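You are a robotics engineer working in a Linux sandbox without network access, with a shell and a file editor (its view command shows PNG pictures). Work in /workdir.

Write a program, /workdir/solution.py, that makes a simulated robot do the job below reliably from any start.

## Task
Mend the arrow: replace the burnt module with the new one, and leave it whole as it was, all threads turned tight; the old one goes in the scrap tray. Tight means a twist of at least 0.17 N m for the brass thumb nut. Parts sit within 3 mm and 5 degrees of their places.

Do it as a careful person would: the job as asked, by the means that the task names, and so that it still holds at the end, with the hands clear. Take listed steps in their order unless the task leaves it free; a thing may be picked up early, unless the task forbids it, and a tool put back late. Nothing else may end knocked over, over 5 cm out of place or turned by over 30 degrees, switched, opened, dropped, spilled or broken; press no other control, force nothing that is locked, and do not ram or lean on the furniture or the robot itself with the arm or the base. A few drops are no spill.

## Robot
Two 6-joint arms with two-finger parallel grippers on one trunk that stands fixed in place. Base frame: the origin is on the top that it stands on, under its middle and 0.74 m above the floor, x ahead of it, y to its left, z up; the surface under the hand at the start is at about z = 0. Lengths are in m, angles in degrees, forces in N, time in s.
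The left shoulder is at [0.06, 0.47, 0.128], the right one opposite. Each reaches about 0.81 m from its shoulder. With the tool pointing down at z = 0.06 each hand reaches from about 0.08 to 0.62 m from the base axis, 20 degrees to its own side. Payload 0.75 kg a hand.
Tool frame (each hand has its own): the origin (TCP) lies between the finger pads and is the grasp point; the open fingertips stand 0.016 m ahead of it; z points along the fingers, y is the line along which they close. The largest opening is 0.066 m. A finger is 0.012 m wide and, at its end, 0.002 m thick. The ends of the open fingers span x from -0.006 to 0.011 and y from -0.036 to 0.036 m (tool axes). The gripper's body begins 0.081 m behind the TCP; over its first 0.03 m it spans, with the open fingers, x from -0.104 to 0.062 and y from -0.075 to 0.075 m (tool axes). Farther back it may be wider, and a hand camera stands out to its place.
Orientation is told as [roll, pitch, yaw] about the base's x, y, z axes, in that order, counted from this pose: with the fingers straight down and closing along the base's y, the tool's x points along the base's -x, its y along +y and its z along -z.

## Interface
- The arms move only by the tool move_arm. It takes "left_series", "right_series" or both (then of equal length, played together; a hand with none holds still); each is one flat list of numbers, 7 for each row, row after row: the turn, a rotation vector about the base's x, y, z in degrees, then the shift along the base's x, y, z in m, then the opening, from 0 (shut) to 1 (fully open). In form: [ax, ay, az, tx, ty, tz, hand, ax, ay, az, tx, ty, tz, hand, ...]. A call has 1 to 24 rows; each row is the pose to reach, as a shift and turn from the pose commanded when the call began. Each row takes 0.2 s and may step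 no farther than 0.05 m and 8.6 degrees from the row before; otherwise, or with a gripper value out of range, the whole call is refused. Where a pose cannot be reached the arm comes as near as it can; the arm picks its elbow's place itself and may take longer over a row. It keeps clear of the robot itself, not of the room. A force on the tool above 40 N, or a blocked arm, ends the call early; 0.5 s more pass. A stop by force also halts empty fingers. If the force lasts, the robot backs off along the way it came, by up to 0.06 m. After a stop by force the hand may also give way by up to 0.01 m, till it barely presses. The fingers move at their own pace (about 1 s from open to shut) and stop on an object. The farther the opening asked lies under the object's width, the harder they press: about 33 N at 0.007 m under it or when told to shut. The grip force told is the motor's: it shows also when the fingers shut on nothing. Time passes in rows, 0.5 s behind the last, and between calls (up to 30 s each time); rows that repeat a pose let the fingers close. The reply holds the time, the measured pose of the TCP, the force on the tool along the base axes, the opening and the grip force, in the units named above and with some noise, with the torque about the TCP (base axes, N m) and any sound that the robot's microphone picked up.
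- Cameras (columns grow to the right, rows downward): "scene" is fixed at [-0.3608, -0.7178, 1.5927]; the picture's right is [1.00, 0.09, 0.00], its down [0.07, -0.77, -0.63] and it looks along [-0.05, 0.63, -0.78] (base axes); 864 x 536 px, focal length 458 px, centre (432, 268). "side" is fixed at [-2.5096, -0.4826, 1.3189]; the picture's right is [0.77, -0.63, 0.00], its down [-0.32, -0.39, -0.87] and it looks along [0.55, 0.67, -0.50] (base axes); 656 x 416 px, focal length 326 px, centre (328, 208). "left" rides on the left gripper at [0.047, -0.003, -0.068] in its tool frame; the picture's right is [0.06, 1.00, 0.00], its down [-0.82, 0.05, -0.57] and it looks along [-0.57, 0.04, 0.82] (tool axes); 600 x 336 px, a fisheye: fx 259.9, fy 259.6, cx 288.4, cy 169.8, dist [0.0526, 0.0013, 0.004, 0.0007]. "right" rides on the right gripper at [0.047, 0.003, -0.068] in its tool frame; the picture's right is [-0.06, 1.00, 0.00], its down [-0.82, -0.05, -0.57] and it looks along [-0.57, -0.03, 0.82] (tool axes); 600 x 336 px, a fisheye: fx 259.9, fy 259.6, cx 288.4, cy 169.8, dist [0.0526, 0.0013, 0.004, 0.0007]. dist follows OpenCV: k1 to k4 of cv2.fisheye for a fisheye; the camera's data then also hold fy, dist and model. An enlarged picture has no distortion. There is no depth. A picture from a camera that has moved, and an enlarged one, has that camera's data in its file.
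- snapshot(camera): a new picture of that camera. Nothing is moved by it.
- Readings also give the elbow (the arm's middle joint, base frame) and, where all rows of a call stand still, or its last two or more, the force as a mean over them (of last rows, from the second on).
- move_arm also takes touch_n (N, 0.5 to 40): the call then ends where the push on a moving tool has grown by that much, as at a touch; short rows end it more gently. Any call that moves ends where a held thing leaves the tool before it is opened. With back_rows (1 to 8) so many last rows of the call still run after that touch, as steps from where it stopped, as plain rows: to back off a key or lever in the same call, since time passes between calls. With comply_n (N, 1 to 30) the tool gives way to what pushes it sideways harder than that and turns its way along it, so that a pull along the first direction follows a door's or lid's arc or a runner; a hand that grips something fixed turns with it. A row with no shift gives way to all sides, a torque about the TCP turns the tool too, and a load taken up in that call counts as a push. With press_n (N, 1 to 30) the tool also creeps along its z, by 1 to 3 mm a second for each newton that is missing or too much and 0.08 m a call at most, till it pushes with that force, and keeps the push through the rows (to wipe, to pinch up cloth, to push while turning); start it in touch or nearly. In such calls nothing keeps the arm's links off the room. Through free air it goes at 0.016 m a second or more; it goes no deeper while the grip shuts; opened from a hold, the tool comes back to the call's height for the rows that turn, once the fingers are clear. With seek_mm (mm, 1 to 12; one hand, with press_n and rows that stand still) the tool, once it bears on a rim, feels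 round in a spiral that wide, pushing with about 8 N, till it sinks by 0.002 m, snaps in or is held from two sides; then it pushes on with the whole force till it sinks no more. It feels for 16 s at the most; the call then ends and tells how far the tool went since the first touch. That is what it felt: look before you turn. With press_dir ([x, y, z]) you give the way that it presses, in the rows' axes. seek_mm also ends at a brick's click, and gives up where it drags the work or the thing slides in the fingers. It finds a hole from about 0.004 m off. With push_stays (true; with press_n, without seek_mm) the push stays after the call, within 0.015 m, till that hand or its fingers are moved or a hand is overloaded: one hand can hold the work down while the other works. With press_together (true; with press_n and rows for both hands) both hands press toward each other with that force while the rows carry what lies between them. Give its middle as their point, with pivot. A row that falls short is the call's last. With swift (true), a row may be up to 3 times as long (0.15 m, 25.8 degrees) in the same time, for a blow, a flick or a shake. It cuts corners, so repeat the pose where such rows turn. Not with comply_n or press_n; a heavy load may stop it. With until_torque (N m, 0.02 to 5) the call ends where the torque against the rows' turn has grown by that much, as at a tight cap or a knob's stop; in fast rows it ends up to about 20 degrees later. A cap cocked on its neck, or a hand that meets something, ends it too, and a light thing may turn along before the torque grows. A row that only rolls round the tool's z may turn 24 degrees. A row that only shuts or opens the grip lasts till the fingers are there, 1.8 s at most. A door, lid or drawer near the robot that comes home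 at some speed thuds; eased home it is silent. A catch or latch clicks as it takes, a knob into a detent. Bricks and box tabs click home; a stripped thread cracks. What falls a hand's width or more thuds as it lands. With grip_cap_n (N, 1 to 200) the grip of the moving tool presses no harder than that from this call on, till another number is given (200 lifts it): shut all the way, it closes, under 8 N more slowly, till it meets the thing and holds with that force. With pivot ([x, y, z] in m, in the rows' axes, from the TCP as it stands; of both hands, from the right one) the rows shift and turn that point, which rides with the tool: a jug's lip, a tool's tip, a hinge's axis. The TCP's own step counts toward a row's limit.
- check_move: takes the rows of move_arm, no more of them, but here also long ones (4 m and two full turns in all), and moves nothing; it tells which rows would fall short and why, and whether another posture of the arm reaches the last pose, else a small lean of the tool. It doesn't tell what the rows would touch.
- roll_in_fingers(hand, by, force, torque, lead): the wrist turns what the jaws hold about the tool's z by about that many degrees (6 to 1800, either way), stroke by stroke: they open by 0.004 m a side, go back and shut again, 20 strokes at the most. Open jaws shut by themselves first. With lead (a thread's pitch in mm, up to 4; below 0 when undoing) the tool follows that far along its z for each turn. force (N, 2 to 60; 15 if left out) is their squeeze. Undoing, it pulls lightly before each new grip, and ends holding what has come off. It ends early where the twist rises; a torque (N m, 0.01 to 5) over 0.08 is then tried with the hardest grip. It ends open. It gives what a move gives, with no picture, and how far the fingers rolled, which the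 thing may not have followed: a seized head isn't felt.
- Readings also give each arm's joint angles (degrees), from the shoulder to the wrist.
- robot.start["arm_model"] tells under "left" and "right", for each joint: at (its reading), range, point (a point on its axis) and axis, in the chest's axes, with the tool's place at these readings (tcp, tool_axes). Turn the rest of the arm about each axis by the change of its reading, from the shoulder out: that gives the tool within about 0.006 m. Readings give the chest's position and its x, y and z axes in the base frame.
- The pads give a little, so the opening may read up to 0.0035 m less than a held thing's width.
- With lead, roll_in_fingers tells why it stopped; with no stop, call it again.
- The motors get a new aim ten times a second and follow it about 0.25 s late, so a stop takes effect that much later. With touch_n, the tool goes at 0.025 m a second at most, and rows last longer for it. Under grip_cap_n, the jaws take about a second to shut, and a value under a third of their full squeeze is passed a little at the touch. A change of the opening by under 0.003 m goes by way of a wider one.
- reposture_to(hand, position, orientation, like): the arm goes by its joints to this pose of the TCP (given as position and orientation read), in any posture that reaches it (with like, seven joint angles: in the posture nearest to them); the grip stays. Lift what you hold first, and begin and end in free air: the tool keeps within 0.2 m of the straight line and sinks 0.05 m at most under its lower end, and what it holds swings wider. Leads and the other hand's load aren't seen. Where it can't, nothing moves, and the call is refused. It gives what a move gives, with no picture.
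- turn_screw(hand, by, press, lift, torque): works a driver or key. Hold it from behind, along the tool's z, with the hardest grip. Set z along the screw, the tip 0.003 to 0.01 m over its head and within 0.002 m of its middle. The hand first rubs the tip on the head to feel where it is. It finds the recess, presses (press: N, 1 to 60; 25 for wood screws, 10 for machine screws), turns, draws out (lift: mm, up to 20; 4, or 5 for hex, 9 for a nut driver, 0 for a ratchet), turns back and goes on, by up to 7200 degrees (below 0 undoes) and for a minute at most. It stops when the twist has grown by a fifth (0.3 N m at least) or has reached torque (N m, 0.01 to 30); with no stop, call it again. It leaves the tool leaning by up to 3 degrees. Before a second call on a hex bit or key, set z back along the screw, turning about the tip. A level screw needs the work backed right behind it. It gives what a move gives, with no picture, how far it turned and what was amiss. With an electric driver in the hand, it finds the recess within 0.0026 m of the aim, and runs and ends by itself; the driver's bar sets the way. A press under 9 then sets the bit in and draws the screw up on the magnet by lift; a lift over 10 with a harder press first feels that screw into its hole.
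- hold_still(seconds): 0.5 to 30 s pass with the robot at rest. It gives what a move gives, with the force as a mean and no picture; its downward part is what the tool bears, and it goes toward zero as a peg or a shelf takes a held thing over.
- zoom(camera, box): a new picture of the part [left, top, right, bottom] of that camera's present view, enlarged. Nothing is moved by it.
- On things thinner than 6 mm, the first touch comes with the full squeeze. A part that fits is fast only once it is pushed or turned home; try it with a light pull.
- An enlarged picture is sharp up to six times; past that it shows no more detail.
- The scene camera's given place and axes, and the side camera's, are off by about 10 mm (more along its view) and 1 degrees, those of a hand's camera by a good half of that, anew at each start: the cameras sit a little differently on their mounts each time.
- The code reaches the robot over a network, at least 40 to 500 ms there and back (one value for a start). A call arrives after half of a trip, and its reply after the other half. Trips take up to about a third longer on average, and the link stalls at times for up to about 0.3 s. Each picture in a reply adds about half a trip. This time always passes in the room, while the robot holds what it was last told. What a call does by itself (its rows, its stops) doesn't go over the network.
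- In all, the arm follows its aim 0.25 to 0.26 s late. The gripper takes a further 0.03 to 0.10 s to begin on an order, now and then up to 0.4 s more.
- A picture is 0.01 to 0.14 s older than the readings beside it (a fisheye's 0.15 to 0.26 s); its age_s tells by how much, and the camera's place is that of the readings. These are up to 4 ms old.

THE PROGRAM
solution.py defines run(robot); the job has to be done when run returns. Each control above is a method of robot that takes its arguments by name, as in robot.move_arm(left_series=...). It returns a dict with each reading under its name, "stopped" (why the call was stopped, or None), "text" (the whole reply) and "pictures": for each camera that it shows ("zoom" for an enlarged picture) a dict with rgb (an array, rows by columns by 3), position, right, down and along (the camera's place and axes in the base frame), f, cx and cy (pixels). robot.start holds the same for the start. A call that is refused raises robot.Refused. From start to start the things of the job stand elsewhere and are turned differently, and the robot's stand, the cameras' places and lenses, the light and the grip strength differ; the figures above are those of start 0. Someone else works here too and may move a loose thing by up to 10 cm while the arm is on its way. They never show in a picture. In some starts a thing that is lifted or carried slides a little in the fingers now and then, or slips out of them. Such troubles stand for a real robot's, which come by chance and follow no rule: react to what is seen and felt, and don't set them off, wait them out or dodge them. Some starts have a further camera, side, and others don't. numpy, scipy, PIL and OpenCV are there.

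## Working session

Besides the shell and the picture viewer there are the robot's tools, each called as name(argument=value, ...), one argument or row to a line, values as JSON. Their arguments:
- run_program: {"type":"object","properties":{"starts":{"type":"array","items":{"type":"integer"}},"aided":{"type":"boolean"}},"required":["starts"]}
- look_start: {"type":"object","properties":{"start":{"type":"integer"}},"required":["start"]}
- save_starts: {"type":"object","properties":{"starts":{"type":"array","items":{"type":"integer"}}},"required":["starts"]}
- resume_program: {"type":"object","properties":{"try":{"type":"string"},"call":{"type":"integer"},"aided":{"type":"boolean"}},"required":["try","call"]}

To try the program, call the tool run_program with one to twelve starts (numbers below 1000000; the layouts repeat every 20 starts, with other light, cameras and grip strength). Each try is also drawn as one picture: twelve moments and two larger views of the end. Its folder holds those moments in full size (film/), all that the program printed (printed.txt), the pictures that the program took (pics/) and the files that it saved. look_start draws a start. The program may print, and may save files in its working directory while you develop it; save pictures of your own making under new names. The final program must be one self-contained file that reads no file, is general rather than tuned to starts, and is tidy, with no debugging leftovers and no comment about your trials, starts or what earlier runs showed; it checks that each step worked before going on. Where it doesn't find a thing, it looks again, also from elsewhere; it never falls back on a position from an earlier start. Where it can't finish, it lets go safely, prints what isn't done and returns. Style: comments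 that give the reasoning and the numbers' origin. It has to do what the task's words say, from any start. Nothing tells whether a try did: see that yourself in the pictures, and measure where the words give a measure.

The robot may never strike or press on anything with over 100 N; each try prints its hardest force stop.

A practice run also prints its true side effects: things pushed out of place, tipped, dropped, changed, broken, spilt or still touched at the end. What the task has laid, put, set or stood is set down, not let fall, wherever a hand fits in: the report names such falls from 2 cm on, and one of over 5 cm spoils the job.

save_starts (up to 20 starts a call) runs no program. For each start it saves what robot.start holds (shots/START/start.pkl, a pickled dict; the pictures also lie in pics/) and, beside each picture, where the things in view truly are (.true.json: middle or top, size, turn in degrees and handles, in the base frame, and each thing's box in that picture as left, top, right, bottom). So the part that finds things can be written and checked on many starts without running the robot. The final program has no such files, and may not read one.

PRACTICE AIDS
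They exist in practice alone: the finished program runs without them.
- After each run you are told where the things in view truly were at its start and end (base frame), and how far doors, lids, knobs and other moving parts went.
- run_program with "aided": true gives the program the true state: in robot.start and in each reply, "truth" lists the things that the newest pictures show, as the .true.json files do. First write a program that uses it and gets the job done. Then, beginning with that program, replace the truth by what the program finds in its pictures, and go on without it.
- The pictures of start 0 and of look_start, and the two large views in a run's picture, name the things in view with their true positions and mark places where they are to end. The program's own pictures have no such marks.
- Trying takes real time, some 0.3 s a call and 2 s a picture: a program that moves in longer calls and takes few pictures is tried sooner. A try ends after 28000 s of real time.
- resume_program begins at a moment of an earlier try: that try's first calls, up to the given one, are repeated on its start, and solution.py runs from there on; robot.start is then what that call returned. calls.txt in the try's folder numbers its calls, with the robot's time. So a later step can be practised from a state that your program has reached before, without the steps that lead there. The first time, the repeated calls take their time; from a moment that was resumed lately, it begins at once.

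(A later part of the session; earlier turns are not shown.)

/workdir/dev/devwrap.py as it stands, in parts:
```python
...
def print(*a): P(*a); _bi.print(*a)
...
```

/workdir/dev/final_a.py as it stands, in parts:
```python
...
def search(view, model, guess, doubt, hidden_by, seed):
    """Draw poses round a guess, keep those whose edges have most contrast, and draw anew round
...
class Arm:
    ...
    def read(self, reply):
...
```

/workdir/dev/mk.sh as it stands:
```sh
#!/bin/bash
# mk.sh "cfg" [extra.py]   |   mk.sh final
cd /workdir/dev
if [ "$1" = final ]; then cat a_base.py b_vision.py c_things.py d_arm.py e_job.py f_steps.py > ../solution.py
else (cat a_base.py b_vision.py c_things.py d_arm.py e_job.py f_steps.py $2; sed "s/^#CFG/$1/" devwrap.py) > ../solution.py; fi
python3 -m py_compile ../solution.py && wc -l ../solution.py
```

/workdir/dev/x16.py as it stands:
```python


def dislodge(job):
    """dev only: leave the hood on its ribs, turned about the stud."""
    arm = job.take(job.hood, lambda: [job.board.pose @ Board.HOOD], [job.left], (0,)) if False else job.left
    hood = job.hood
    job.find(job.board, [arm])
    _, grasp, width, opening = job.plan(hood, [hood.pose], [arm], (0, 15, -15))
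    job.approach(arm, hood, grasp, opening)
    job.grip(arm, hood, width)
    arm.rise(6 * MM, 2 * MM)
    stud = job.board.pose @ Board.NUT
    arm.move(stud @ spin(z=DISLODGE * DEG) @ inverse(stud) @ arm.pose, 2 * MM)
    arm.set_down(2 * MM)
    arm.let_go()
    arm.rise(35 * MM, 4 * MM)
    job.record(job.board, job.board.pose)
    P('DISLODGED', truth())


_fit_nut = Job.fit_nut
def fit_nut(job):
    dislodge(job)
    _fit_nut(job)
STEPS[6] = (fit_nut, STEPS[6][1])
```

```bash
cd /workdir/dev; grep "  roll\|held True\|GRIP\|set_down\|over_seat\|Trying\|nut height\|TWIST\|off_seat" ../runs/051_start514/trace.txt | awk -F'[][]' '$2>=127' | cut -c1-220 | head -150
```

```text
[127] GRIP thumb nut left 0.0234 (218.7,99.1,19.8,y143.0,t0.3) 
[129]   held True [ -0.38  -0.06 -19.23] tilt 0.4 
[133]   held True [ -0.26  -0.09 -19.37] tilt 0.6 
[133]   over_seat [ 0.56  0.69 15.23 -0.16  0.44  0.39] 
[134]   held True [ -0.24  -0.1  -19.39] tilt 0.7 
[134]   over_seat [ 0.59  0.93 15.2  -0.33  0.51  0.37] 
[140]   held True [ -0.08  -0.09 -19.59] tilt 0.8 
[140]   over_seat [-0.42 -0.13  5.47 -0.05  0.4  -0.2 ] 
[141]   set_down 5.5 -> (308.1,76.5,67.0,y89.0,t0.9) F [ 1.9 -2.2  8.8] load (308.3,76.2,47.4,y89.4,t0.6) 
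[142]   roll -290 -> (305.1,74.1,66.8,y159.8,t1.3) J6 -144.4 lead -0.94 F [-1.1  0.6  6.1] T [0.08 0.11 0.12] op 0.0234 
[143]   held True [ -0.06  -0.1  -19.63] tilt 1.1 
[143]   over_seat [   2.98   -1.45    0.2    -0.39   -1.39 -113.39] 
[143] Trying again: the thumb nut stands on the stud's end.
[149]   off_seat hood [ 0.07 -0.63  0.78  0.69 -0.42 -0.17] 
[151]   held True [ -0.16  -0.1  -19.51] tilt 0.9 
[153]   set_down 7.5 -> (220.4,40.3,19.8,y160.2,t1.0) F [-0.6 -0.3 12.6] load (220.8,40.1,0.3,y160.6,t0.3) 
[166] GRIP thumb nut left 0.0234 (221.9,39.7,22.7,y158.2,t0.2) 
[168]   held True [  1.04  -0.04 -21.94] tilt 0.8 
[172]   held True [  1.26   0.01 -22.19] tilt 1.1 
[172]   over_seat [ 1.04  1.63 17.12 -0.43  0.29  0.06] 
[173]   held True [  1.39  -0.02 -22.35] tilt 1.2 
[173]   over_seat [ 0.99  1.74 16.96 -0.44  0.48  0.07] 
[176]   held True [  1.51  -0.06 -22.48] tilt 1.4 
[176]   over_seat [ 0.03 -0.35  4.62 -0.2   0.    0.27] 
[177]   set_down 4.6 -> (306.8,75.4,69.2,y89.1,t1.8) F [ 1.4 -1.5  9.6] load (306.9,76.2,46.7,y89.3,t0.5) 
[178]   roll -289 -> (303.1,72.9,69.3,y159.6,t2.0) J6 -144.7 lead -0.37 F [-5.5  7.6  7.3] T [-0.02 -0.03  0.15] op 0.0234 
[179]   held True [  1.58  -0.08 -22.63] tilt 1.8 
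[179]   over_seat [   3.66   -5.07   -0.1    -0.37   -2.5  -113.88] 
[179] Trying again: the thumb nut stands on the stud's end.
[185]   off_seat hood [ 0.12 -0.56  1.01  0.81 -0.36 -0.17] 
[188]   held True [  1.48  -0.01 -22.48] tilt 1.4 
[188]   over_seat [ 2.03  1.43 17.21 -0.18 -0.66  0.37] 
[190]   held True [  1.43   0.04 -22.43] tilt 1.3 
[190]   over_seat [ 0.43  0.34 17.32 -0.47 -0.41  0.35] 
[191]   held True [  1.45   0.02 -22.45] tilt 1.3 
[191]   over_seat [ 0.39  0.32 17.33 -0.51 -0.36  0.34] 
[200]   held True [  1.55  -0.02 -22.55] tilt 1.5 
[200]   over_seat [-0.42 -0.39  3.79  0.29 -0.02 -0.  ] 
[201]   set_down 3.8 -> (307.1,75.5,69.4,y89.0,t2.2) F [ 1.5 -2.5  9.5] load (307.4,76.3,46.8,y89.3,t1.0) 
[202]   roll -290 -> (303.6,73.9,69.4,y159.6,t2.1) J6 -144.7 lead -0.34 F [-3.2  4.   5.7] T [-0.04 -0.01  0.15] op 0.0234 
[203]   held True [  1.51  -0.08 -22.57] tilt 1.6 
[203]   over_seat [   2.77   -4.63   -0.1     0.15   -2.32 -113.93] 
[203] Trying again: the thumb nut stands on the stud's end.
[209]   off_seat hood [ 0.1  -0.61  0.75  0.78 -0.34 -0.11] 
[211]   held True [  1.34  -0.09 -22.37] tilt 1.3 
[213]   set_down 8.4 -> (219.7,99.0,21.9,y159.0,t1.8) F [ 0.5  0.6 14.1] load (219.1,99.2,-0.5,y159.2,t0.5) 
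[233] GRIP thumb nut left 0.0234 (219.4,98.0,21.5,y161.2,t0.2) 
[235]   held True [  0.52  -0.09 -20.72] tilt 0.9 
[239]   held True [  0.04  -0.02 -22.25] tilt 0.1 
[239]   over_seat [ 2.11 -0.83 11.7  -0.28 -0.89 -0.47] 
[241]   held True [  0.31  -0.05 -22.66] tilt 0.2 
[241]   over_seat [ 0.17  0.07 15.69 -0.5   0.05 -0.09] 
[242]   held True [  0.52  -0.04 -22.9 ] tilt 0.5 
[242]   over_seat [ 0.04  0.17 15.63 -0.48  0.31 -0.06] 
[245]   held True [  0.56  -0.06 -22.94] tilt 0.5 
[245]   over_seat [-0.38  0.34  5.32  0.22 -0.04  0.45] 
[246]   set_down 5.3 -> (307.0,76.8,68.9,y89.5,t0.6) F [ 1.5 -2.   8.1] load (307.2,77.2,46.0,y89.5,t0.4) 
[247]   roll -290 -> (306.9,76.8,68.1,y159.4,t0.8) J6 -145.0 lead -0.18 F [ 2.2 -1.2  8.1] T [0.08 0.2  0.15] op 0.0234 
[248]   held True [  0.75  -0.11 -22.56] tilt 1.1 
[248]   over_seat [  -0.5     0.3    -1.53   -0.97   -1.12 -114.  ] 
[253]   off_seat thumb nut [-0.19  0.66  0.09 -0.15 -0.1   0.  ] 
[256] GRIP thumb nut left 0.0242 (307.0,75.7,67.6,y87.9,t1.5) 
[256]   nut height 5.49 board (327.1,153.0,0.7,y-86.4,t0.3) 
[257]   roll -290 -> (305.4,74.5,68.0,y158.6,t1.5) J6 -145.6 lead -0.50 F [ 3.4 -6.5 -0.2] T [0.   0.2  0.17] op 0.0242 
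[262]   off_seat thumb nut [-0.08  0.46 -1.07 -0.08 -0.11  0.  ] 
[265] GRIP thumb nut left 0.0238 (304.3,75.0,65.4,y88.1,t0.3) 
[265]   nut height 4.42 board (325.6,150.8,0.6,y-87.4,t0.2) 
[266]   roll -290 -> (304.4,73.6,64.6,y158.8,t0.4) J6 -144.6 lead -0.53 F [-2.4  3.4  1.1] T [-0.2   0.1   0.17] op 0.0238 
[271]   off_seat thumb nut [-0.03  0.41 -0.64 -0.08 -0.06 -0.  ] 
[272] GRIP thumb nut left 0.0234 (304.6,73.3,64.6,y88.2,t0.4) 
[272]   nut height 3.78 board (325.8,149.6,0.7,y-87.1,t0.3) 
[273]   roll -290 -> (304.5,72.7,63.8,y158.6,t0.4) J6 -144.9 lead -0.32 F [ 0.3 -0.2  0.3] T [-0.04  0.06  0.1 ] op 0.0234 
[278]   off_seat thumb nut [-0.05  0.37 -0.8  -0.09 -0.07  0.  ] 
[282] GRIP thumb nut left 0.0242 (303.7,74.0,64.5,y88.0,t0.3) 
[282]   nut height 2.98 board (325.5,149.1,1.1,y-87.1,t0.2) 
[283]   roll -290 -> (303.2,72.8,65.3,y158.6,t0.2) J6 -144.7 lead -0.49 F [-0.6  1.5 -0.2] T [-0.3   0.11  0.2 ] op 0.0242 
[288]   off_seat thumb nut [ 0.03  0.02 -1.18 -0.01 -0.08 -0.  ] 
[291] GRIP thumb nut left 0.0238 (303.0,72.0,64.6,y88.1,t0.1) 
[291]   nut height 1.80 board (324.5,148.7,1.0,y-87.4,t0.3) 
[292]   roll -290 -> (303.6,72.1,63.7,y158.6,t0.1) J6 -144.8 lead -0.60 F [ 1.1 -3.5  1.6] T [0.12 0.1  0.15] op 0.0234 
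[297]   off_seat thumb nut [ 0.02  0.19 -1.04 -0.02 -0.03 -0.  ] 
[300] GRIP thumb nut left 0.0238 (301.9,73.8,62.7,y88.2,t0.7) 
[300]   nut height 0.76 board (324.6,148.4,1.1,y-87.5,t0.4) 
[301]   roll -22 -> (302.2,73.7,62.7,y67.1,t0.6) J6 123.6 lead -0.40 F [-0.5  0.   2.2] T [-0.07 -0.01  0.16] op 0.0238 
[302]   roll -10 -> (302.3,73.7,62.6,y56.8,t0.5) J6 113.4 lead -0.19 F [-1.9  2.8  1.4] T [-0.04 -0.09  0.16] op 0.0238 
[303]   roll -10 -> (302.4,73.6,62.6,y46.8,t0.5) J6 103.4 lead -0.18 F [ 0.3 -0.2  1.6] T [ 0.17 -0.02  0.13] op 0.0238 
[304]   roll -10 -> (302.6,73.4,62.6,y36.6,t0.5) J6 93.1 lead 0.09 F [-0.1 -0.9  3.1] T [0.15 0.06 0.14] op 0.0238 
[305]   roll -10 -> (302.7,73.3,62.5,y26.6,t0.4) J6 83.2 lead 0.05 F [ 1.9 -2.2  1.4] T [0.18 0.03 0.12] op 0.0238 
[306]   roll -10 -> (302.7,73.2,62.5,y16.7,t0.4) J6 73.3 lead -0.10 F [ 1.6 -2.4  0.8] T [0.19 0.02 0.11] op 0.0238 
[307]   roll -10 -> (302.7,73.1,62.5,y6.9,t0.4) J6 63.5 lead -0.29 F [ 1.2 -3.1  2. ] T [0.22 0.   0.12] op 0.0238 
[308]   roll -10 -> (302.8,72.9,62.4,y-3.3,t0.3) J6 53.3 lead -0.07 F [ 1.2 -2.1  2.7] T [ 0.22 -0.03  0.1 ] op 0.0238 
[309]   roll -10 -> (302.8,73.1,62.4,y-13.1,t0.2) J6 43.4 lead -0.21 F [ 2.  -2.5  2.1] T [ 0.19 -0.02  0.13] op 0.0238 
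[310]   roll -10 -> (302.8,73.0,62.4,y-23.4,t0.2) J6 33.1 lead 0.08 F [ 3.3 -5.4  2.3] T [ 0.17 -0.01  0.13] op 0.0238 
[311]   roll -10 -> (302.7,72.9,62.3,y-33.3,t0.1) J6 23.2 lead 0.01 F [ 1.2 -1.5  1.1] T [ 0.13 -0.07  0.09] op 0.0238 
[312]   roll -10 -> (302.6,72.8,62.3,y-43.4,t0.2) J6 13.2 lead 0.08 F [ 3.4 -5.5  3.1] T [ 0.19 -0.06  0.13] op 0.0238 
[313]   roll -10 -> (302.5,72.7,62.3,y-53.3,t0.1) J6 3.2 lead -0.01 F [ 0.3 -2.   0.1] T [ 0.11 -0.12  0.12] op 0.0238 
[314]   roll -10 -> (301.9,72.5,62.1,y-63.1,t0.3) J6 -6.6 lead -0.20 F [-1.5  0.1  1.5] T [ 0.06 -0.13  0.17] op 0.0238 
[315]   roll -10 -> (301.7,72.4,62.1,y-73.3,t0.3) J6 -16.7 lead -0.04 F [ 0.  -2.2  0.6] T [ 0.09 -0.09  0.1 ] op 0.0238 
[316]   roll -10 -> (301.6,72.4,62.0,y-83.2,t0.3) J6 -26.7 lead -0.12 F [ 0.2 -2.3  0.7] T [ 0.07 -0.16  0.1 ] op 0.0238 
[317]   roll -10 -> (301.5,72.4,62.0,y-93.5,t0.3) J6 -36.9 lead 0.16 F [ 0.7 -2.4  1.4] T [ 0.01 -0.17  0.12] op 0.0238 
[318]   roll -10 -> (301.4,72.4,62.0,y-103.2,t0.4) J6 -46.6 lead -0.12 F [ 0.6 -2.8  1.2] T [ 0.03 -0.16  0.12] op 0.0234 
[319]   roll -10 -> (301.5,72.7,62.1,y-113.2,t0.4) J6 -56.7 lead -0.12 F [-1.9  1.7  0.7] T [-0.11 -0.23  0.15] op 0.0234 
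[320]   roll -10 -> (301.4,72.7,62.1,y-123.5,t0.4) J6 -67.0 lead 0.21 F [-1.4  1.4  0.8] T [-0.17 -0.18  0.14] op 0.0234 
[321]   roll -10 -> (301.3,72.8,62.1,y-133.5,t0.5) J6 -77.0 lead 0.22 F [-0.9  1.5  0.6] T [-0.16 -0.16  0.12] op 0.0234 
[322]   roll -10 -> (301.2,72.9,62.1,y-143.4,t0.5) J6 -86.9 lead 0.09 F [-3.   1.6  0.5] T [-0.12 -0.11  0.12] op 0.0234 
[323]   roll -10 -> (301.2,73.0,62.0,y-153.5,t0.5) J6 -96.9 lead 0.16 F [ 0.9 -3.   2. ] T [ 0.21 -0.04  0.16] op 0.0234 
[324]   roll -10 -> (301.1,73.1,62.0,y-163.3,t0.6) J6 -106.7 lead -0.03 F [ 1.1 -2.9  1.7] T [ 0.24 -0.05  0.1 ] op 0.0234 
[325]   roll -10 -> (301.1,73.2,62.0,y-173.3,t0.6) J6 -116.7 lead -0.02 F [-1.1  1.2 -0.1] T [ 0.03 -0.08  0.21] op 0.0234 
[326]   roll -10 -> (300.9,73.3,61.8,y176.8,t0.6) J6 -126.6 lead -0.19 F [-0.8 -0.3  1.3] T [ 0.07 -0.09  0.15] op 0.0234 
[327]   roll -10 -> (300.9,73.4,61.8,y166.7,t0.6) J6 -136.7 lead -0.08 F [-2.1  0.5  0.4] T [ 0.1  -0.12  0.15] op 0.0234 
[332]   off_seat thumb nut [ 0.02  0.25 -0.84 -0.03 -0.02 -0.  ] 
[334] GRIP thumb nut left 0.0238 (301.4,73.9,61.8,y88.3,t0.7) 
[334]   nut height -0.08 board (323.7,149.0,1.1,y-87.9,t0.5) 
[335]   roll -10 -> (301.5,73.9,61.8,y78.8,t0.7) J6 135.3 lead -0.34 F [-3.6  3.8  1. ] T [-0.06 -0.23  0.16] op 0.0238 
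[336]   roll -10 -> (301.5,73.8,61.9,y68.7,t0.7) J6 125.3 lead -0.32 F [-3.2  3.2  0.7] T [-0.11 -0.21  0.15] op 0.0238 
[337]   roll -10 -> (301.6,73.8,61.9,y58.6,t0.7) J6 115.2 lead -0.19 F [-1.8  3.3 -0.3] T [-0.19 -0.26  0.17] op 0.0238 
[338]   roll -10 -> (301.7,73.7,61.9,y48.7,t0.6) J6 105.3 lead -0.34 F [ 0.2 -0.8 -0.3] T [-0.01 -0.16  0.13] op 0.0238 
[339]   roll -10 -> (301.7,73.6,61.8,y38.4,t0.6) J6 95.0 lead -0.01 F [ 2.4 -3.5  1.7] T [ 0.03 -0.07  0.16] op 0.0238 
[340]   roll -10 -> (301.8,73.5,61.8,y28.8,t0.6) J6 85.4 lead -0.41 F [-1.   0.7  0.8] T [-0.1  -0.1   0.14] op 0.0238 
[341]   roll -10 -> (301.8,73.4,61.7,y18.7,t0.6) J6 75.3 lead -0.31 F [-0.6  0.8  1.1] T [0.09 0.   0.18] op 0.0238 
[342]   roll -10 -> (301.8,73.3,61.7,y8.6,t0.5) J6 65.2 lead -0.24 F [ 0.2 -3.2  0.9] T [ 0.26 -0.01  0.14] op 0.0238 
[343]   roll -10 -> (302.0,73.4,61.3,y-1.5,t0.5) J6 55.1 lead -0.13 F [ 1.1 -3.4 -0.1] T [0.19 0.01 0.11] op 0.0238 
[344]   roll -10 -> (301.8,73.4,61.3,y-11.6,t0.5) J6 45.0 lead 0.02 F [-0.1 -1.  -0.1] T [ 0.1  -0.07  0.11] op 0.0238 
[345]   roll -10 -> (301.8,73.3,61.2,y-21.4,t0.5) J6 35.2 lead -0.18 F [ 2.9 -3.4  0.5] T [ 0.22 -0.05  0.13] op 0.0238 
[346]   roll -10 -> (301.5,73.3,61.2,y-31.6,t0.6) J6 24.9 lead 0.04 F [ 0.  -0.4 -0.1] T [ 0.11 -0.09  0.15] op 0.0238 
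[347]   roll -10 -> (301.2,73.2,61.4,y-41.6,t0.6) J6 15.0 lead -0.00 F [ 1.1 -1.2  0.3] T [ 0.18 -0.11  0.18] op 0.0238 
[348]   roll -10 -> (301.1,73.2,61.4,y-51.7,t0.6) J6 4.9 lead 0.13 F [-1.2  1.2  0. ] T [ 0.05 -0.25  0.18] op 0.0238 
[349]   roll -10 -> (300.7,73.6,61.4,y-61.4,t0.8) J6 -4.8 lead -0.17 F [-0.7  0.2  0.2] T [-0.02 -0.07  0.22] op 0.0238 
[350]   roll -10 -> (300.7,73.6,61.4,y-71.3,t0.8) J6 -14.8 lead -0.20 F [ 0.  -1.2 -0.8] T [ 0.05 -0.12  0.32] op 0.0234 
[352]   roll -10 -> (300.5,73.6,61.2,y-80.4,t0.9) J6 -23.9 lead -0.92 F [-1.3  1.2  9.6] T [ 0.13 -0.08  0.44] op 0.0234 
[358]   off_seat thumb nut [-0.    0.13 -0.47 -0.02 -0.02  0.  ] 
[361] GRIP thumb nut left 0.0242 (300.0,74.5,62.0,y87.8,t0.3) 
[361]   nut height -0.56 board (323.3,149.4,1.2,y-88.3,t0.4) 
[363]   roll -10 -> (300.0,74.6,61.3,y78.2,t0.3) J6 134.7 lead -0.36 F [-1.9  0.   8.3] T [ 0.06 -0.07  0.25] op 0.0238 
[364]   roll -10 -> (299.9,74.2,61.0,y68.8,t0.5) J6 125.2 lead -0.90 F [-2.3  0.8  7.1] T [ 0.   -0.15  0.45] op 0.0234 
[364] TWIST 0.29 <10s>
[368]   off_seat thumb nut [ 0.08 -0.   -0.65 -0.06 -0.01 -0.  ] 
[372]   off_seat hood [-0.3   0.82 -0.3   0.34 -0.15 -0.16] 
```

```bash
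cd /workdir/dev; for r in ../runs/04[567]_start*; do echo $r; grep -B8 -m1 -A0 "nut height" <(sed -n '/===== fit_nut/,$p' $r/trace.txt) | grep "set_down\|over_seat\|  roll" | cut -c1-200; sed -n '/===== fit_nut/,$p' $r/trace.txt | grep "held True" | head -4 | tail -1;  done 2>/dev/null | head -170
```

```text
../runs/045_start400
[329]   over_seat [ -0.18  -1.03  -1.51   1.08  -2.31 -93.11] 
[317]   held True [ -0.04   0.17 -20.58] tilt 1.6 
../runs/045_start401
[423]   over_seat [  0.02  -0.16  -1.23   0.05  -0.2  -91.59] 
[420]   held True [  0.7    0.14 -19.39] tilt 0.8 
../runs/045_start402
[332]   over_seat [   0.18   -0.71   -2.65   -0.38   -1.23 -104.35] 
[328]   held True [  0.8    0.01 -20.4 ] tilt 0.9 
../runs/045_start403
[374]   over_seat [  0.35  -1.08  -2.25   0.    -1.41 -77.14] 
[360]   held True [  1.01   0.16 -21.87] tilt 0.8 
../runs/045_start404
[362]   over_seat [  -0.63   -0.04   -1.27    0.14   -0.81 -130.05] 
[356]   held True [ -0.01   0.31 -19.8 ] tilt 0.2 
../runs/045_start405
[337]   over_seat [  -0.08   -0.67   -1.06   -0.47   -1.09 -110.66] 
[325]   held True [  0.16   0.1  -22.3 ] tilt 0.6 
../runs/045_start406
[381]   over_seat [   0.1    -1.3    -2.72   -0.59   -2.34 -120.65] 
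[378]   held True [  0.18   0.13 -21.67] tilt 1.4 
../runs/045_start407
[386]   over_seat [  -0.93   -0.12   -1.69   -0.59   -2.15 -129.98] 
[375]   held True [  0.19   0.13 -20.76] tilt 1.2 
../runs/045_start408
[379]   over_seat [  -1.19   -0.1    -2.11   -1.15   -2.38 -175.02] 
[360]   held True [  1.66   0.39 -20.72] tilt 1.0 
../runs/045_start409
[424]   over_seat [  -1.34   -0.32   -2.     -2.72   -0.55 -139.32] 
[417]   held True [ -0.83   0.06 -21.07] tilt 0.4 
../runs/045_start410
[365]   over_seat [  -1.09   -0.69   -2.31   -0.8    -3.26 -153.11] 
[342]   held True [ -0.52   0.1  -19.46] tilt 1.0 
../runs/045_start419
[357]   over_seat [  1.09  -0.02  -1.77  -0.38  -1.52 -80.38] 
[352]   held True [  0.58   0.06 -21.8 ] tilt 0.8 
../runs/046_start511
[363]   over_seat [   0.     -0.83   -2.61   -0.92   -1.44 -114.61] 
[357]   held True [  0.42   0.03 -20.78] tilt 0.5 
../runs/046_start512
[360]   over_seat [  -1.11    0.42   -1.31   -2.31   -1.96 -161.33] 
[357]   held True [ -0.09   0.24 -20.29] tilt 0.5 
../runs/046_start513
[324]   over_seat [  -0.35   -0.64   -1.96   -0.87   -0.41 -137.96] 
[321]   held True [  0.79   0.17 -22.03] tilt 1.2 
../runs/046_start514
[386]   over_seat [  -0.48    0.08   -1.06   -0.06   -0.3  -114.37] 
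[381]   held True [ -0.43   0.04 -21.56] tilt 0.4 
../runs/046_start515
[421]   over_seat [  0.64  -0.77  -2.83  -0.3   -1.13 -83.6 ] 
[414]   held True [  0.53   0.02 -20.95] tilt 0.9 
../runs/046_start516
[374]   over_seat [ -0.89   0.33  -1.48  -0.2    2.27 122.39] 
[351]   held True [  0.35   0.16 -21.66] tilt 1.3 
../runs/046_start517
[332]   over_seat [  -0.06   -0.28   -1.91   -0.55   -2.99 -134.93] 
[314]   held True [  1.41   0.11 -19.45] tilt 1.5 
../runs/046_start518
[364]   over_seat [  -0.47    0.3    -0.92    0.58   -1.42 -135.62] 
[335]   held True [ -0.15   0.2  -20.09] tilt 0.7 
../runs/046_start520
../runs/046_start521
[422]   over_seat [  -0.19   -0.57   -1.99    1.35   -1.58 -135.06] 
[369]   held True [ -0.16   0.41 -20.52] tilt 0.3 
../runs/046_start526
[344]   over_seat [  -0.3    -1.63   -3.06   -0.02   -3.58 -164.93] 
[340]   held True [ -0.01   0.11 -22.68] tilt 1.9 
../runs/046_start529
[366]   over_seat [  -0.68    0.02   -2.17   -0.88   -2.68 -138.48] 
[359]   held True [  0.75   0.25 -22.26] tilt 1.3 
../runs/047_start514
[336]   over_seat [  -0.31   -0.47   -1.87   -0.84   -1.39 -113.4 ] 
[324]   held True [  0.44  -0.06 -21.31] tilt 0.7 
../runs/047_start518
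[325]   over_seat [  -0.13   -0.61   -1.63    0.79   -1.54 -136.51] 
[317]   held True [  0.35   0.18 -19.92] tilt 0.9 
../runs/047_start520
[330]   over_seat [  0.16  -0.31  -2.33   0.4   -2.48 -92.22] 
[323]   held True [  0.29   0.26 -21.82] tilt 1.6 
../runs/047_start521
[357]   over_seat [  -0.43   -0.45   -1.75   -1.34    0.82 -136.98] 
[333]   held True [  2.23   0.51 -20.08] tilt 1.9 
../runs/047_start540
[312]   over_seat [  0.46  -0.51  -1.97   0.75  -1.96 -92.15] 
[306]   held True [  0.53   0.22 -21.89] tilt 1.8 
../runs/047_start554
[373]   over_seat [  -0.82   -1.02   -1.47   -0.09   -2.08 -112.81] 
[352]   held True [  0.94  -0.02 -22.23] tilt 1.2 
../runs/047_start560
[342]   over_seat [ -0.59  -0.04  -1.33  -0.92   0.28 -95.49] 
[336]   held True [  0.7    0.18 -22.14] tilt 0.7 
../runs/047_start571
[384]   over_seat [   0.13   -0.26   -2.33   -1.15   -0.97 -114.71] 
[377]   held True [  0.69   0.04 -20.95] tilt 0.4 
```

```bash
cd /workdir/dev; cat ../runs/04[5678]_start*/printed.txt | sort | uniq -c | sort -rn; cat > t86.py <<'EOF'
import re,glob,numpy as np
np.set_printoptions(precision=2,suppress=True)
for d in sorted(glob.glob('/workdir/runs/04[0-7]_start*')+glob.glob('/workdir/runs/05*_start*')):
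    try: T=open(d+'/trace.txt').read()
    except: continue
    if '===== fit_nut' not in T: continue
    L=T.split('===== fit_nut')[1].split('\n')
    for i,l in enumerate(L):
        if 'set_down' in l and i+1<len(L) and 'roll' in L[i+1]:
            after=np.array(re.search(r'load \(([-\d.]+),([-\d.]+),([-\d.]+)',l).groups(),float)
            j=max(k for k in range(i) if 'over_seat' in L[k]); ov=np.array(re.search(r'\[([^\]]*)\]\s*$',L[j]).group(1).split(),float)
            s=max(k for k in range(j) if 'sign' in L[k]); b=np.array(re.search(r'\(([-\d.]+),([-\d.]+),([-\d.]+),y([-\d.]+)',L[s]).groups(),float)
            n=max(k for k in range(j) if 'thumb nut' in L[k] and 'fit#' in L[k]); before=np.array(re.search(r'\(([-\d.]+),([-\d.]+),([-\d.]+)',L[n]).groups(),float)
            h=max(k for k in range(j) if 'held' in L[k]); held=np.array(re.search(r'\[([^\]]*)\] tilt',L[h]).group(1).split(),float)
            c,sn=np.cos(np.radians(b[3])),np.sin(np.radians(b[3]))
            o=np.array([c*ov[0]-sn*ov[1],sn*ov[0]+c*ov[1]])
            stray=(after-before)[:2]; tot=o+stray
            k=next((k for k in range(i,min(i+8,len(L))) if 'over_seat' in L[k]),None)
            res=L[k].split('over_seat')[1] if k else L[i+2]
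            print(d[-12:],'aligned',o,'stray',stray,'total %.2f'%np.hypot(*tot),'held %.1f'%np.hypot(*held[:2]),'z %.1f'%(ov[2]+after[2]-before[2]),res[:32],'FAIL' if k and 'Trying' in L[k+1] else '')
EOF
python3 t86.py
```

```text
     42 The arrow is mended.
      7 Trying again: the thumb nut stands on the stud's end.
      5 Trying again: the thumb nut was moved.
      5 Trying again: the new module stands on the socket's rim.
      5 Trying again: the hood has not gone all the way down.
      4 Trying again: the thumb nut slipped out of the fingers.
      4 Trying again: the thumb nut does not show on the stud.
      4 Trying again: the hood was moved.
      3 Trying again: the left camera does not show the sign clearly.
      2 Trying again: the new module and its seat do not show as they did.
      1 Trying again: the thumb nut binds before it is down.
      1 Trying again: the new module was moved.
      1 Trying again: the new module slipped out of the fingers.
      1 Trying again: the left hand does not reach [0.303, -0.149, 0.036].
      1 Trying again: the burnt module was moved.
      1 Trying again: stopped in row 1 (left hand): the held thing left the tool; the commanded pose is now the measured one.
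      1 Stopped: the thumb nut was moved. Not done: tightening the thumb nut; clearing the hands.
      1 Stopped: the left camera does not show the sign clearly. Not done: finding the things; taking off the thumb nut; taking off the hood; putting the burnt module in the scrap tray; fitting the new module; putting the hood back; tightening the thumb nut; clearing the hands.
040_start201 aligned [-0.13 -0.4 ] stray [ 0.4 -0.6] total 1.04 held 0.2 z -0.5  [  -0.29   -0.53   -1.28    0.5 
040_start202 aligned [0.21 0.03] stray [-0.9 -0.3] total 0.74 held 2.0 z -0.8  [ -0.56  -1.38  -1.71  -2.55    
040_start204 aligned [ 0.38 -0.39] stray [0.  0.8] total 0.56 held 0.4 z -1.0  [  -1.08   -0.8    -2.01   -0.8 
040_start205 aligned [ 0.17 -0.72] stray [ 0.7 -2.4] total 3.24 held 0.5 z 0.5  [   3.94    0.49    0.86    1.8 FAIL
040_start205 aligned [-0.27  0.65] stray [0.3 0.2] total 0.85 held 0.2 z -0.5  [  -0.61   -0.44   -1.17   -0.4 
040_start207 aligned [-0.    0.31] stray [-0.3 -0.2] total 0.32 held 1.6 z -0.5  [ -0.93  -0.64  -2.06  -1.59    
040_start208 aligned [-0.24  0.2 ] stray [0.4 0.9] total 1.11 held 1.2 z -0.5  [  -0.22    0.1    -1.25   -0.9 
040_start210 aligned [0.41 0.64] stray [-0.4 -0.5] total 0.14 held 0.3 z -0.1  [  -0.56   -0.53   -1.45   -0.1 
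040_start210 aligned [0.69 0.2 ] stray [-1.8 -0.4] total 1.12 held 0.4 z -1.3  [-1.3  -0.18 -1.97 -3.28 -0.    
040_start211 aligned [-0.11 -0.22] stray [ 0.5 -0.4] total 0.73 held 0.1 z -1.6  [  -0.34   -1.19   -1.79   -0.1 
040_start213 aligned [0.09 0.43] stray [0.1 0. ] total 0.47 held 0.4 z -0.6  [  -0.44   -0.21   -1.92   -1.0 
040_start214 aligned [ 0.13 -0.06] stray [-0.7 -0.3] total 0.67 held 1.4 z -0.7  [  -0.3    -0.37   -2.18   -0.8 
040_start217 aligned [-0.44  0.5 ] stray [ 0.1 -0.4] total 0.36 held 0.5 z -0.9  [  -0.68   -0.09   -1.47   -0.6 
042_start303 aligned [0.28 0.16] stray [0.4 0.2] total 0.77 held 1.5 z -0.5  [  0.2    0.1   -1.48  -0.02  - 
042_start306 aligned [ 0.43 -0.02] stray [ 0.2 -0.1] total 0.64 held 0.2 z -0.8  [  -0.42   -0.24   -2.03   -1.1 
042_start309 aligned [0.49 0.2 ] stray [-0.4 -0.1] total 0.13 held 0.9 z -0.4  [ -0.74  -0.67  -2.28  -1.15    
042_start315 aligned [0.57 0.03] stray [-0.2 -0.5] total 0.60 held 1.3 z -0.7  [ -0.23  -0.21  -1.72  -0.93  - 
042_start316 aligned [0.02 0.24] stray [-0.1  0.5] total 0.74 held 1.2 z -0.2  [  -0.69    0.41   -1.2    -0.6 
045_start400 aligned [-0.07  0.61] stray [-0.2  0.2] total 0.85 held 0.2 z -0.8  [ -0.18  -1.03  -1.51   1.08  - 
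045_start401 aligned [ 0.15 -0.05] stray [ 0.2 -1.4] total 1.49 held 0.7 z -0.2  [  0.02  -0.16  -1.23   0.05  - 
045_start402 aligned [-0.06  0.2 ] stray [ 0.3 -0.1] total 0.26 held 0.8 z -1.4  [   0.18   -0.71   -2.65   -0.3 
045_start403 aligned [-0.1   0.12] stray [0.8 1.9] total 2.14 held 1.1 z -0.6  [  0.35  -1.08  -2.25   0.    - 
045_start404 aligned [-0.63  0.06] stray [0.4 0. ] total 0.24 held 0.4 z 0.3  [  -0.63   -0.04   -1.27    0.1 
045_start405 aligned [0.1 0. ] stray [-0.5 -0.7] total 0.80 held 0.3 z -0.3  [  -0.08   -0.67   -1.06   -0.4 
045_start406 aligned [0.58 0.25] stray [0.4 0.5] total 1.24 held 0.2 z -0.9  [   0.1    -1.3    -2.72   -0.5 
045_start407 aligned [0.27 0.24] stray [0.  0.4] total 0.70 held 0.4 z -0.3  [  -0.93   -0.12   -1.69   -0.5 
045_start408 aligned [-0.42  0.26] stray [ 1.2 -1.2] total 1.22 held 1.7 z 0.3  [  -1.53   -3.2    -0.03   -1.3 FAIL
045_start408 aligned [ 0.56 -0.4 ] stray [0.1 0.3] total 0.67 held 1.9 z -1.0  [  -1.19   -0.1    -2.11   -1.1 
045_start409 aligned [-0.24  0.55] stray [0.2 0.4] total 0.95 held 0.8 z 0.5  [  -1.34   -0.32   -2.     -2.7 
045_start409 aligned [-0.12 -0.31] stray [ 0.  -0.5] total 0.82 held 0.6 z -1.7  [-0.41 -0.37 -2.17 -1.49  0.59  
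045_start410 aligned [0.03 0.02] stray [-0.4  1.1] total 1.18 held 0.4 z -0.4  [  -1.09   -0.69   -2.31   -0.8 
045_start419 aligned [0.46 0.13] stray [ 0.2 -0.1] total 0.66 held 0.6 z -0.4  [  1.09  -0.02  -1.77  -0.38  - 
046_start511 aligned [-0.17  0.31] stray [0.1 0.6] total 0.91 held 0.4 z -1.3  [   0.     -0.83   -2.61   -0.9 
046_start512 aligned [-0.4  -0.23] stray [ 0.8 -2. ] total 2.26 held 0.3 z 0.9  [  -1.11    0.42   -1.31   -2.3 
046_start513 aligned [-0.54 -0.23] stray [-0.7 -1.1] total 1.82 held 0.8 z 0.4  [  -0.35   -0.64   -1.96   -0.8 
046_start514 aligned [ 0.53 -0.05] stray [-0.1 -0.7] total 0.87 held 0.4 z -0.6  [  -0.48    0.08   -1.06   -0.0 
046_start515 aligned [0.58 0.39] stray [-0.1 -0.2] total 0.52 held 0.7 z -0.1  [  0.64  -0.77  -2.83  -0.3   - 
046_start516 aligned [-0.3  -0.35] stray [ 1.2 -2. ] total 2.51 held 0.4 z 1.0  [  2.39  -1.53   0.6   -1.46    FAIL
046_start516 aligned [-0.08  0.35] stray [ 0.5 -0.7] total 0.54 held 0.4 z -0.2  [ -0.89   0.33  -1.48  -0.2     
046_start517 aligned [-0.23 -0.42] stray [ 0.2 -1.2] total 1.62 held 1.4 z 0.1  [   1.93   -1.47    0.33   -0.1 FAIL
046_start517 aligned [0.42 0.02] stray [ 0.3 -0.3] total 0.77 held 1.4 z -1.2  [  -0.06   -0.28   -1.91   -0.5 
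046_start518 aligned [0.07 0.27] stray [ 0.2 -3.6] total 3.34 held 0.3 z 0.6  [   4.6    -3.28    0.74    3.0 FAIL
046_start518 aligned [-0.18 -0.02] stray [ 0.1 -0.6] total 0.62 held 0.3 z -0.6  [  -0.47    0.3    -0.92    0.5 
046_start521 aligned [-0.55  0.4 ] stray [ 0.6 -2.8] total 2.40 held 0.3 z 1.3  [   3.49    1.84    0.88    1.7 FAIL
046_start521 aligned [-0.29 -0.43] stray [1. 1.] total 0.91 held 0.7 z 0.2  [  -0.19   -0.57   -1.99    1.3 
046_start526 aligned [0.43 0.36] stray [-0.5  0.2] total 0.56 held 0.1 z -1.9  [  -0.3    -1.63   -3.06   -0.0 
046_start529 aligned [ 0.42 -0.41] stray [-0.1 -0.3] total 0.78 held 0.9 z -1.1  [  -0.68    0.02   -2.17   -0.8 
047_start514 aligned [ 0.23 -0.06] stray [ 0.3 -0.6] total 0.85 held 0.6 z -0.7  [  -0.31   -0.47   -1.87   -0.8 
047_start518 aligned [-0.06 -0.35] stray [ 0.2 -1. ] total 1.36 held 0.3 z -0.5  [  -0.13   -0.61   -1.63    0.7 
047_start520 aligned [-0.65  0.24] stray [ 0.1 -0.8] total 0.78 held 0.6 z -0.5  [  0.16  -0.31  -2.33   0.4   - 
047_start521 aligned [-0.   -0.41] stray [ 0.2 -1.1] total 1.52 held 2.3 z -0.1  [   8.01   -2.36    0.39    4.5 FAIL
047_start521 aligned [ 0.01 -0.35] stray [0.  0.9] total 0.55 held 1.5 z -0.3  [  -0.43   -0.45   -1.75   -1.3 
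047_start540 aligned [-0.31 -0.44] stray [0.4 0.7] total 0.28 held 0.6 z -0.5  [  0.46  -0.51  -1.97   0.75  - 
047_start554 aligned [-0.26 -0.56] stray [-0.1 -0.4] total 1.03 held 0.9 z 0.4  [   3.46   -1.08    0.63    0.8 FAIL
047_start554 aligned [-0.63  0.16] stray [ 0.5 -0.9] total 0.76 held 0.9 z -0.8  [  -0.82   -1.02   -1.47   -0.0 
047_start560 aligned [0.37 0.42] stray [0.4 0.1] total 0.93 held 0.8 z -0.4  [ -0.59  -0.04  -1.33  -0.92    
047_start571 aligned [0.38 0.16] stray [ 0.3 -0.5] total 0.76 held 0.9 z -0.9  [   0.13   -0.26   -2.33   -1.1 
051_start514 aligned [-0.16  0.41] stray [ 1.7 -1.4] total 1.83 held 0.1 z 0.9  [   2.98   -1.45    0.2    -0.3 FAIL
051_start514 aligned [-0.35 -0.05] stray [ 0.2 -0.8] total 0.87 held 1.5 z 0.0  [   3.66   -5.07   -0.1    -0.3 FAIL
051_start514 aligned [-0.42  0.39] stray [ 0.8 -1.3] total 0.98 held 1.6 z 0.2  [   2.77   -4.63   -0.1     0.1 FAIL
051_start514 aligned [0.31 0.4 ] stray [-0.3  0.1] total 0.50 held 0.6 z -0.7  [  -0.5     0.3    -1.53   -0.9 
```

```bash
cd /workdir/dev; grep -o "^\[[0-9]*\] CHECKPOINT 5" ../runs/047_start*/trace.txt; ./mk.sh "RESUME=('047_start540',5); DISLODGE=-4" x16.py
```

```text
../runs/047_start514/trace.txt:[303] CHECKPOINT 5
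../runs/047_start518/trace.txt:[295] CHECKPOINT 5
../runs/047_start520/trace.txt:[304] CHECKPOINT 5
../runs/047_start521/trace.txt:[315] CHECKPOINT 5
../runs/047_start540/trace.txt:[282] CHECKPOINT 5
../runs/047_start554/trace.txt:[334] CHECKPOINT 5
../runs/047_start560/trace.txt:[312] CHECKPOINT 5
../runs/047_start571/trace.txt:[349] CHECKPOINT 5
2135 ../solution.py
```

resume_program(
  try="047_start540",
  call=282,
  aided=true,
)

```text
start 540: the program ran to its end; ended at 1164 s after 298 calls; force stops 0; side effects: none; picture: runs/052_start540/film.png
truly, at the start (base frame, m): arrow sign board middle [0.179, 0.191, 0.024], turned -132.0 degrees; grey hood middle [0.129, 0.135, 0.026], turned -132.0 degrees; scrap tray top [0.339, -0.049, 0.004], turned 135.0 degrees; cocktail sign leaflet middle [0.569, -0.53, 0.133], turned -90.0 degrees; orange neon curl middle [0.391, -0.34, 0.008], turned -98.0 degrees; marked clear plate middle [0.27, -0.53, 0.005], turned -90.0 degrees; blue neon vee middle [0.294, -0.315, 0.008], turned -86.0 degrees; gel glue bottle middle [0.385, -0.725, 0.061], turned -90.0 degrees; yellow neon reel middle [0.545, 0.405, 0.018], turned -138.0 degrees; orange neon arc middle [0.225, 0.714, 0.008], turned 180.0 degrees; orange neon reel middle [0.575, 0.69, 0.018], turned -138.0 degrees
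truly, at the end (base frame, m): arrow sign board middle [0.18, 0.194, 0.024], turned -134.0 degrees; grey hood middle [0.128, 0.14, 0.026], turned -134.0 degrees; brass thumb nut middle [0.109, 0.158, 0.047], turned -166.0 degrees; burnt module middle [0.339, -0.053, 0.014], turned 168.0 degrees; scrap tray top [0.339, -0.049, 0.004], turned 135.0 degrees; marked clear plate middle [0.27, -0.53, 0.005], turned -90.0 degrees; blue neon vee middle [0.294, -0.315, 0.008], turned -86.0 degrees; long blue neon stroke middle [0.195, -0.315, 0.008], turned -93.0 degrees; orange neon curl middle [0.391, -0.34, 0.008], turned -98.0 degrees; gel glue bottle middle [0.385, -0.725, 0.061], turned -90.0 degrees; orange neon arc middle [0.225, 0.714, 0.008], turned 180.0 degrees; cocktail sign leaflet middle [0.569, -0.53, 0.133], turned -90.0 degrees; yellow neon reel middle [0.545, 0.405, 0.018], turned -138.0 degrees; white neon leg middle [0.273, 0.83, 0.008], turned -93.0 degrees; orange neon reel middle [0.575, 0.69, 0.018], turned -138.0 degrees
Trying again: the thumb nut and its seat do not show as they did.
Trying again: the thumb nut stands on the stud's end.
The arrow is mended.
```

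```bash
cd /workdir/dev; grep "DISLODGED\|GRIP\|set_down\|over_seat\|Trying\|nut height\|TWIST\|off_seat\|RECOVER" ../runs/052_start540/trace.txt | cut -c1-250 | head -150
```

```text
[10] GRIP hood left 0.0473 (126.2,139.6,38.4,y-43.7,t0.4) 
[13]   set_down 2.0 -> (125.5,138.3,42.4,y-48.0,t0.4) F [ 0.   5.3 15.6] load (126.1,137.5,16.0,y-138.0,t0.1) 
[16] DISLODGED [('arrow sig', [0.179, 0.193, 0.024], -133.0, 0), ('grey hood', [0.127, 0.138, 0.03], -138.0, 0), ('brass thu', [0.241, 0.079, 0.007], -53.0, 0), ('burnt mod', [0.339, -0.053, 0.014], 168.0, 0), ('marked cl', [0.27, -0.53, 0.005], -90.
[27] GRIP thumb nut left 0.0241 (240.2,79.5,20.3,y154.8,t0.2) 
[33]   over_seat None <3s>
[36] Trying again: the thumb nut and its seat do not show as they did.
[36] RECOVER [('arrow sig', [0.179, 0.193, 0.024], -133.0, 0), ('grey hood', [0.127, 0.138, 0.03], -138.0, 0), ('brass thu', [0.179, 0.192, 0.146], -144.0, 0), ('burnt mod', [0.339, -0.053, 0.014], 168.0, 0), ('marked cl', [0.27, -0.53, 0.005], -90.0
[40]   off_seat hood [ 0.59 -0.04  3.25  0.01  0.28 -4.26] 
[43]   off_seat hood [ 0.6   0.06  3.48  1.18  0.63 -4.19] 
[46]   off_seat hood [ 0.59 -0.2   3.14 -0.15  0.27 -4.21] 
[50]   set_down 4.0 -> (159.6,22.7,20.6,y63.2,t0.5) F [-0.9 -1.8 10.6] load (159.2,22.5,-0.7,y62.9,t0.5) 
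[63] GRIP thumb nut left 0.0241 (159.0,22.5,19.5,y63.7,t0.3) 
[69]   set_down 5.8 -> (219.8,60.1,19.3,y63.3,t0.6) F [ 0.5  0.4 10.8] load (219.5,59.9,-0.7,y64.2,t0.1) 
[83] GRIP hood left 0.0473 (126.5,138.9,42.5,y-47.6,t0.3) 
[87]   over_seat [-0.18  1.37 47.14  0.29 -0.27 -0.04] 
[88]   over_seat [-0.43  1.25 47.15  0.3  -0.35 -0.02] 
[90]   over_seat [ 0.15 -0.49 12.47 -0.11  0.13  0.23] 
[91]   set_down 12.5 -> (125.7,138.5,38.3,y-44.2,t0.3) F [ 1.6  0.1 13.6] load (126.1,138.3,11.6,y-133.7,t0.2) 
[93]   over_seat [ 0.28  0.37 -0.5   0.07  0.24  0.59] 
[97]   off_seat hood [ 0.31 -0.19 -0.4   0.2  -0.01  0.26] 
[107] GRIP thumb nut left 0.0241 (218.6,59.7,19.7,y62.4,t0.3) 
[111]   over_seat [ 1.08  3.31 22.75 -0.07  0.02  0.04] 
[113]   over_seat [-0.56  0.88 16.29  0.11  0.25  0.02] 
[114]   over_seat [-0.63  0.74 16.15  0.05  0.35  0.01] 
[126]   over_seat [0.31 0.47 4.22 0.2  0.04 0.13] 
[127]   set_down 4.2 -> (108.1,154.0,67.4,y63.0,t2.0) F [-1.2  0.3 11.3] load (108.2,153.9,46.8,y63.1,t1.0) 
[129]   over_seat [  4.53   0.9    0.81   3.62   0.6  -92.44] 
[129] Trying again: the thumb nut stands on the stud's end.
[131] RECOVER [('arrow sig', [0.179, 0.193, 0.024], -133.0, 0), ('grey hood', [0.127, 0.139, 0.026], -133.0, 0), ('brass thu', [0.107, 0.153, 0.084], -71.0, 4), ('marked cl', [0.27, -0.53, 0.005], -90.0, 0), ('scrap tra', [0.339, -0.049, 0.012], 135.
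[135]   off_seat hood [ 0.13 -0.39 -0.07  0.3   0.32  0.23] 
[140]   set_down 5.4 -> (160.7,20.2,19.4,y132.7,t1.1) F [-0.5  2.2 12.6] load (160.2,20.6,-1.1,y132.9,t0.1) 
[154] GRIP thumb nut left 0.0241 (161.3,21.4,18.6,y138.2,t0.3) 
[160]   over_seat [ 2.89  3.34 23.12  0.02 -0.49 -0.31] 
[162]   over_seat [-1.22  0.74 14.24 -0.25  0.62 -0.03] 
[163]   over_seat [-1.35  0.56 14.02 -0.39  0.86 -0.01] 
[168]   over_seat [-0.15 -0.03  4.49 -0.23 -0.22  0.25] 
[169]   set_down 4.5 -> (108.3,156.1,65.0,y63.3,t2.0) F [ 1.7  0.7 12. ] load (108.0,155.8,45.4,y63.4,t0.4) 
[171]   over_seat [  0.33  -0.07  -1.8    0.78  -1.85 -91.58] 
[176]   off_seat thumb nut [-0.14  0.53  0.04 -0.16  0.05  0.  ] 
[180] GRIP thumb nut left 0.0238 (108.4,157.2,65.6,y63.0,t1.4) 
[180]   nut height 5.43 board (177.3,193.1,-0.4,y-133.6,t0.3) 
[186]   off_seat thumb nut [ 0.02  0.61 -0.54 -0.17  0.04  0.  ] 
[189] GRIP thumb nut left 0.0238 (108.4,154.4,65.6,y63.0,t0.4) 
[189]   nut height 4.89 board (177.9,192.1,-0.4,y-133.2,t0.3) 
[195]   off_seat thumb nut [ 0.06  0.57 -0.75 -0.14  0.09 -0.  ] 
[197] GRIP thumb nut left 0.0241 (108.7,154.9,65.6,y61.4,t0.4) 
[197]   nut height 4.14 board (178.1,191.9,-0.2,y-133.1,t0.3) 
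[203]   off_seat thumb nut [-0.02  0.63 -0.98 -0.17  0.06 -0.  ] 
[207] GRIP thumb nut left 0.0234 (108.9,155.9,65.1,y61.8,t0.6) 
[207]   nut height 3.16 board (178.3,192.9,-0.4,y-133.4,t0.4) 
[213]   off_seat thumb nut [ 0.17  0.39 -1.18 -0.13  0.08 -0.  ] 
[218] GRIP thumb nut left 0.0238 (107.5,156.5,60.9,y62.2,t0.1) 
[218]   nut height 1.97 board (178.1,193.3,-0.2,y-133.7,t0.3) 
[224]   off_seat thumb nut [ 0.21  0.32 -0.9  -0.11  0.14 -0.  ] 
[235] GRIP thumb nut left 0.0241 (107.4,157.6,63.0,y62.1,t0.4) 
[235]   nut height 1.08 board (177.4,193.8,-0.5,y-134.4,t0.2) 
[256]   off_seat thumb nut [ 0.43 -0.19 -0.64  0.    0.12 -0.  ] 
[259] GRIP thumb nut left 0.0234 (108.3,157.4,63.6,y63.9,t1.0) 
[259]   nut height 0.43 board (178.0,193.7,-0.2,y-134.1,t0.6) 
[281]   off_seat thumb nut [ 0.3  -0.34 -0.6  -0.01  0.15  0.  ] 
[287] GRIP thumb nut left 0.0234 (108.7,158.4,61.8,y63.0,t0.4) 
[287]   nut height -0.16 board (178.3,194.4,-0.4,y-134.3,t0.6) 
[289] TWIST 0.40 <7s>
[293]   off_seat thumb nut [ 0.19 -0.37 -0.15 -0.28  0.43  0.  ] 
[297]   off_seat hood [-0.12  0.74 -0.23  0.79 -0.3  -0.02] 
```

```bash
cd /workdir/dev; ./mk.sh ""; df -h /workdir | tail -1; cat sum.sh
```

```text
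2110 ../solution.py
/dev/vda        252G  7.0G   75G   9% /
#!/bin/bash
# short summary of runs
for d in /workdir/runs/$1*; do echo "== $(basename $d) $(stat -c %y $d/trace.txt | cut -c12-19) $(grep -c 'fit#' $d/trace.txt) fits"; grep -a "Trying\|STOP\|Stopped\|Error\|TWIST\|mended\|HEARD [^ps]\|held False\|over_seat None\|CHECKPOINT" $d/trace.txt | sed 's/\(CHECKPOINT [0-9]\).*/\1/; s/the readings are from after the stop//' | cut -c1-170 | awk '/CHECKPOINT/{printf "%s%s ",$1,$3; next}{print ""; printf "   %s",$0; print ""}' | grep -v '^$'; done
```

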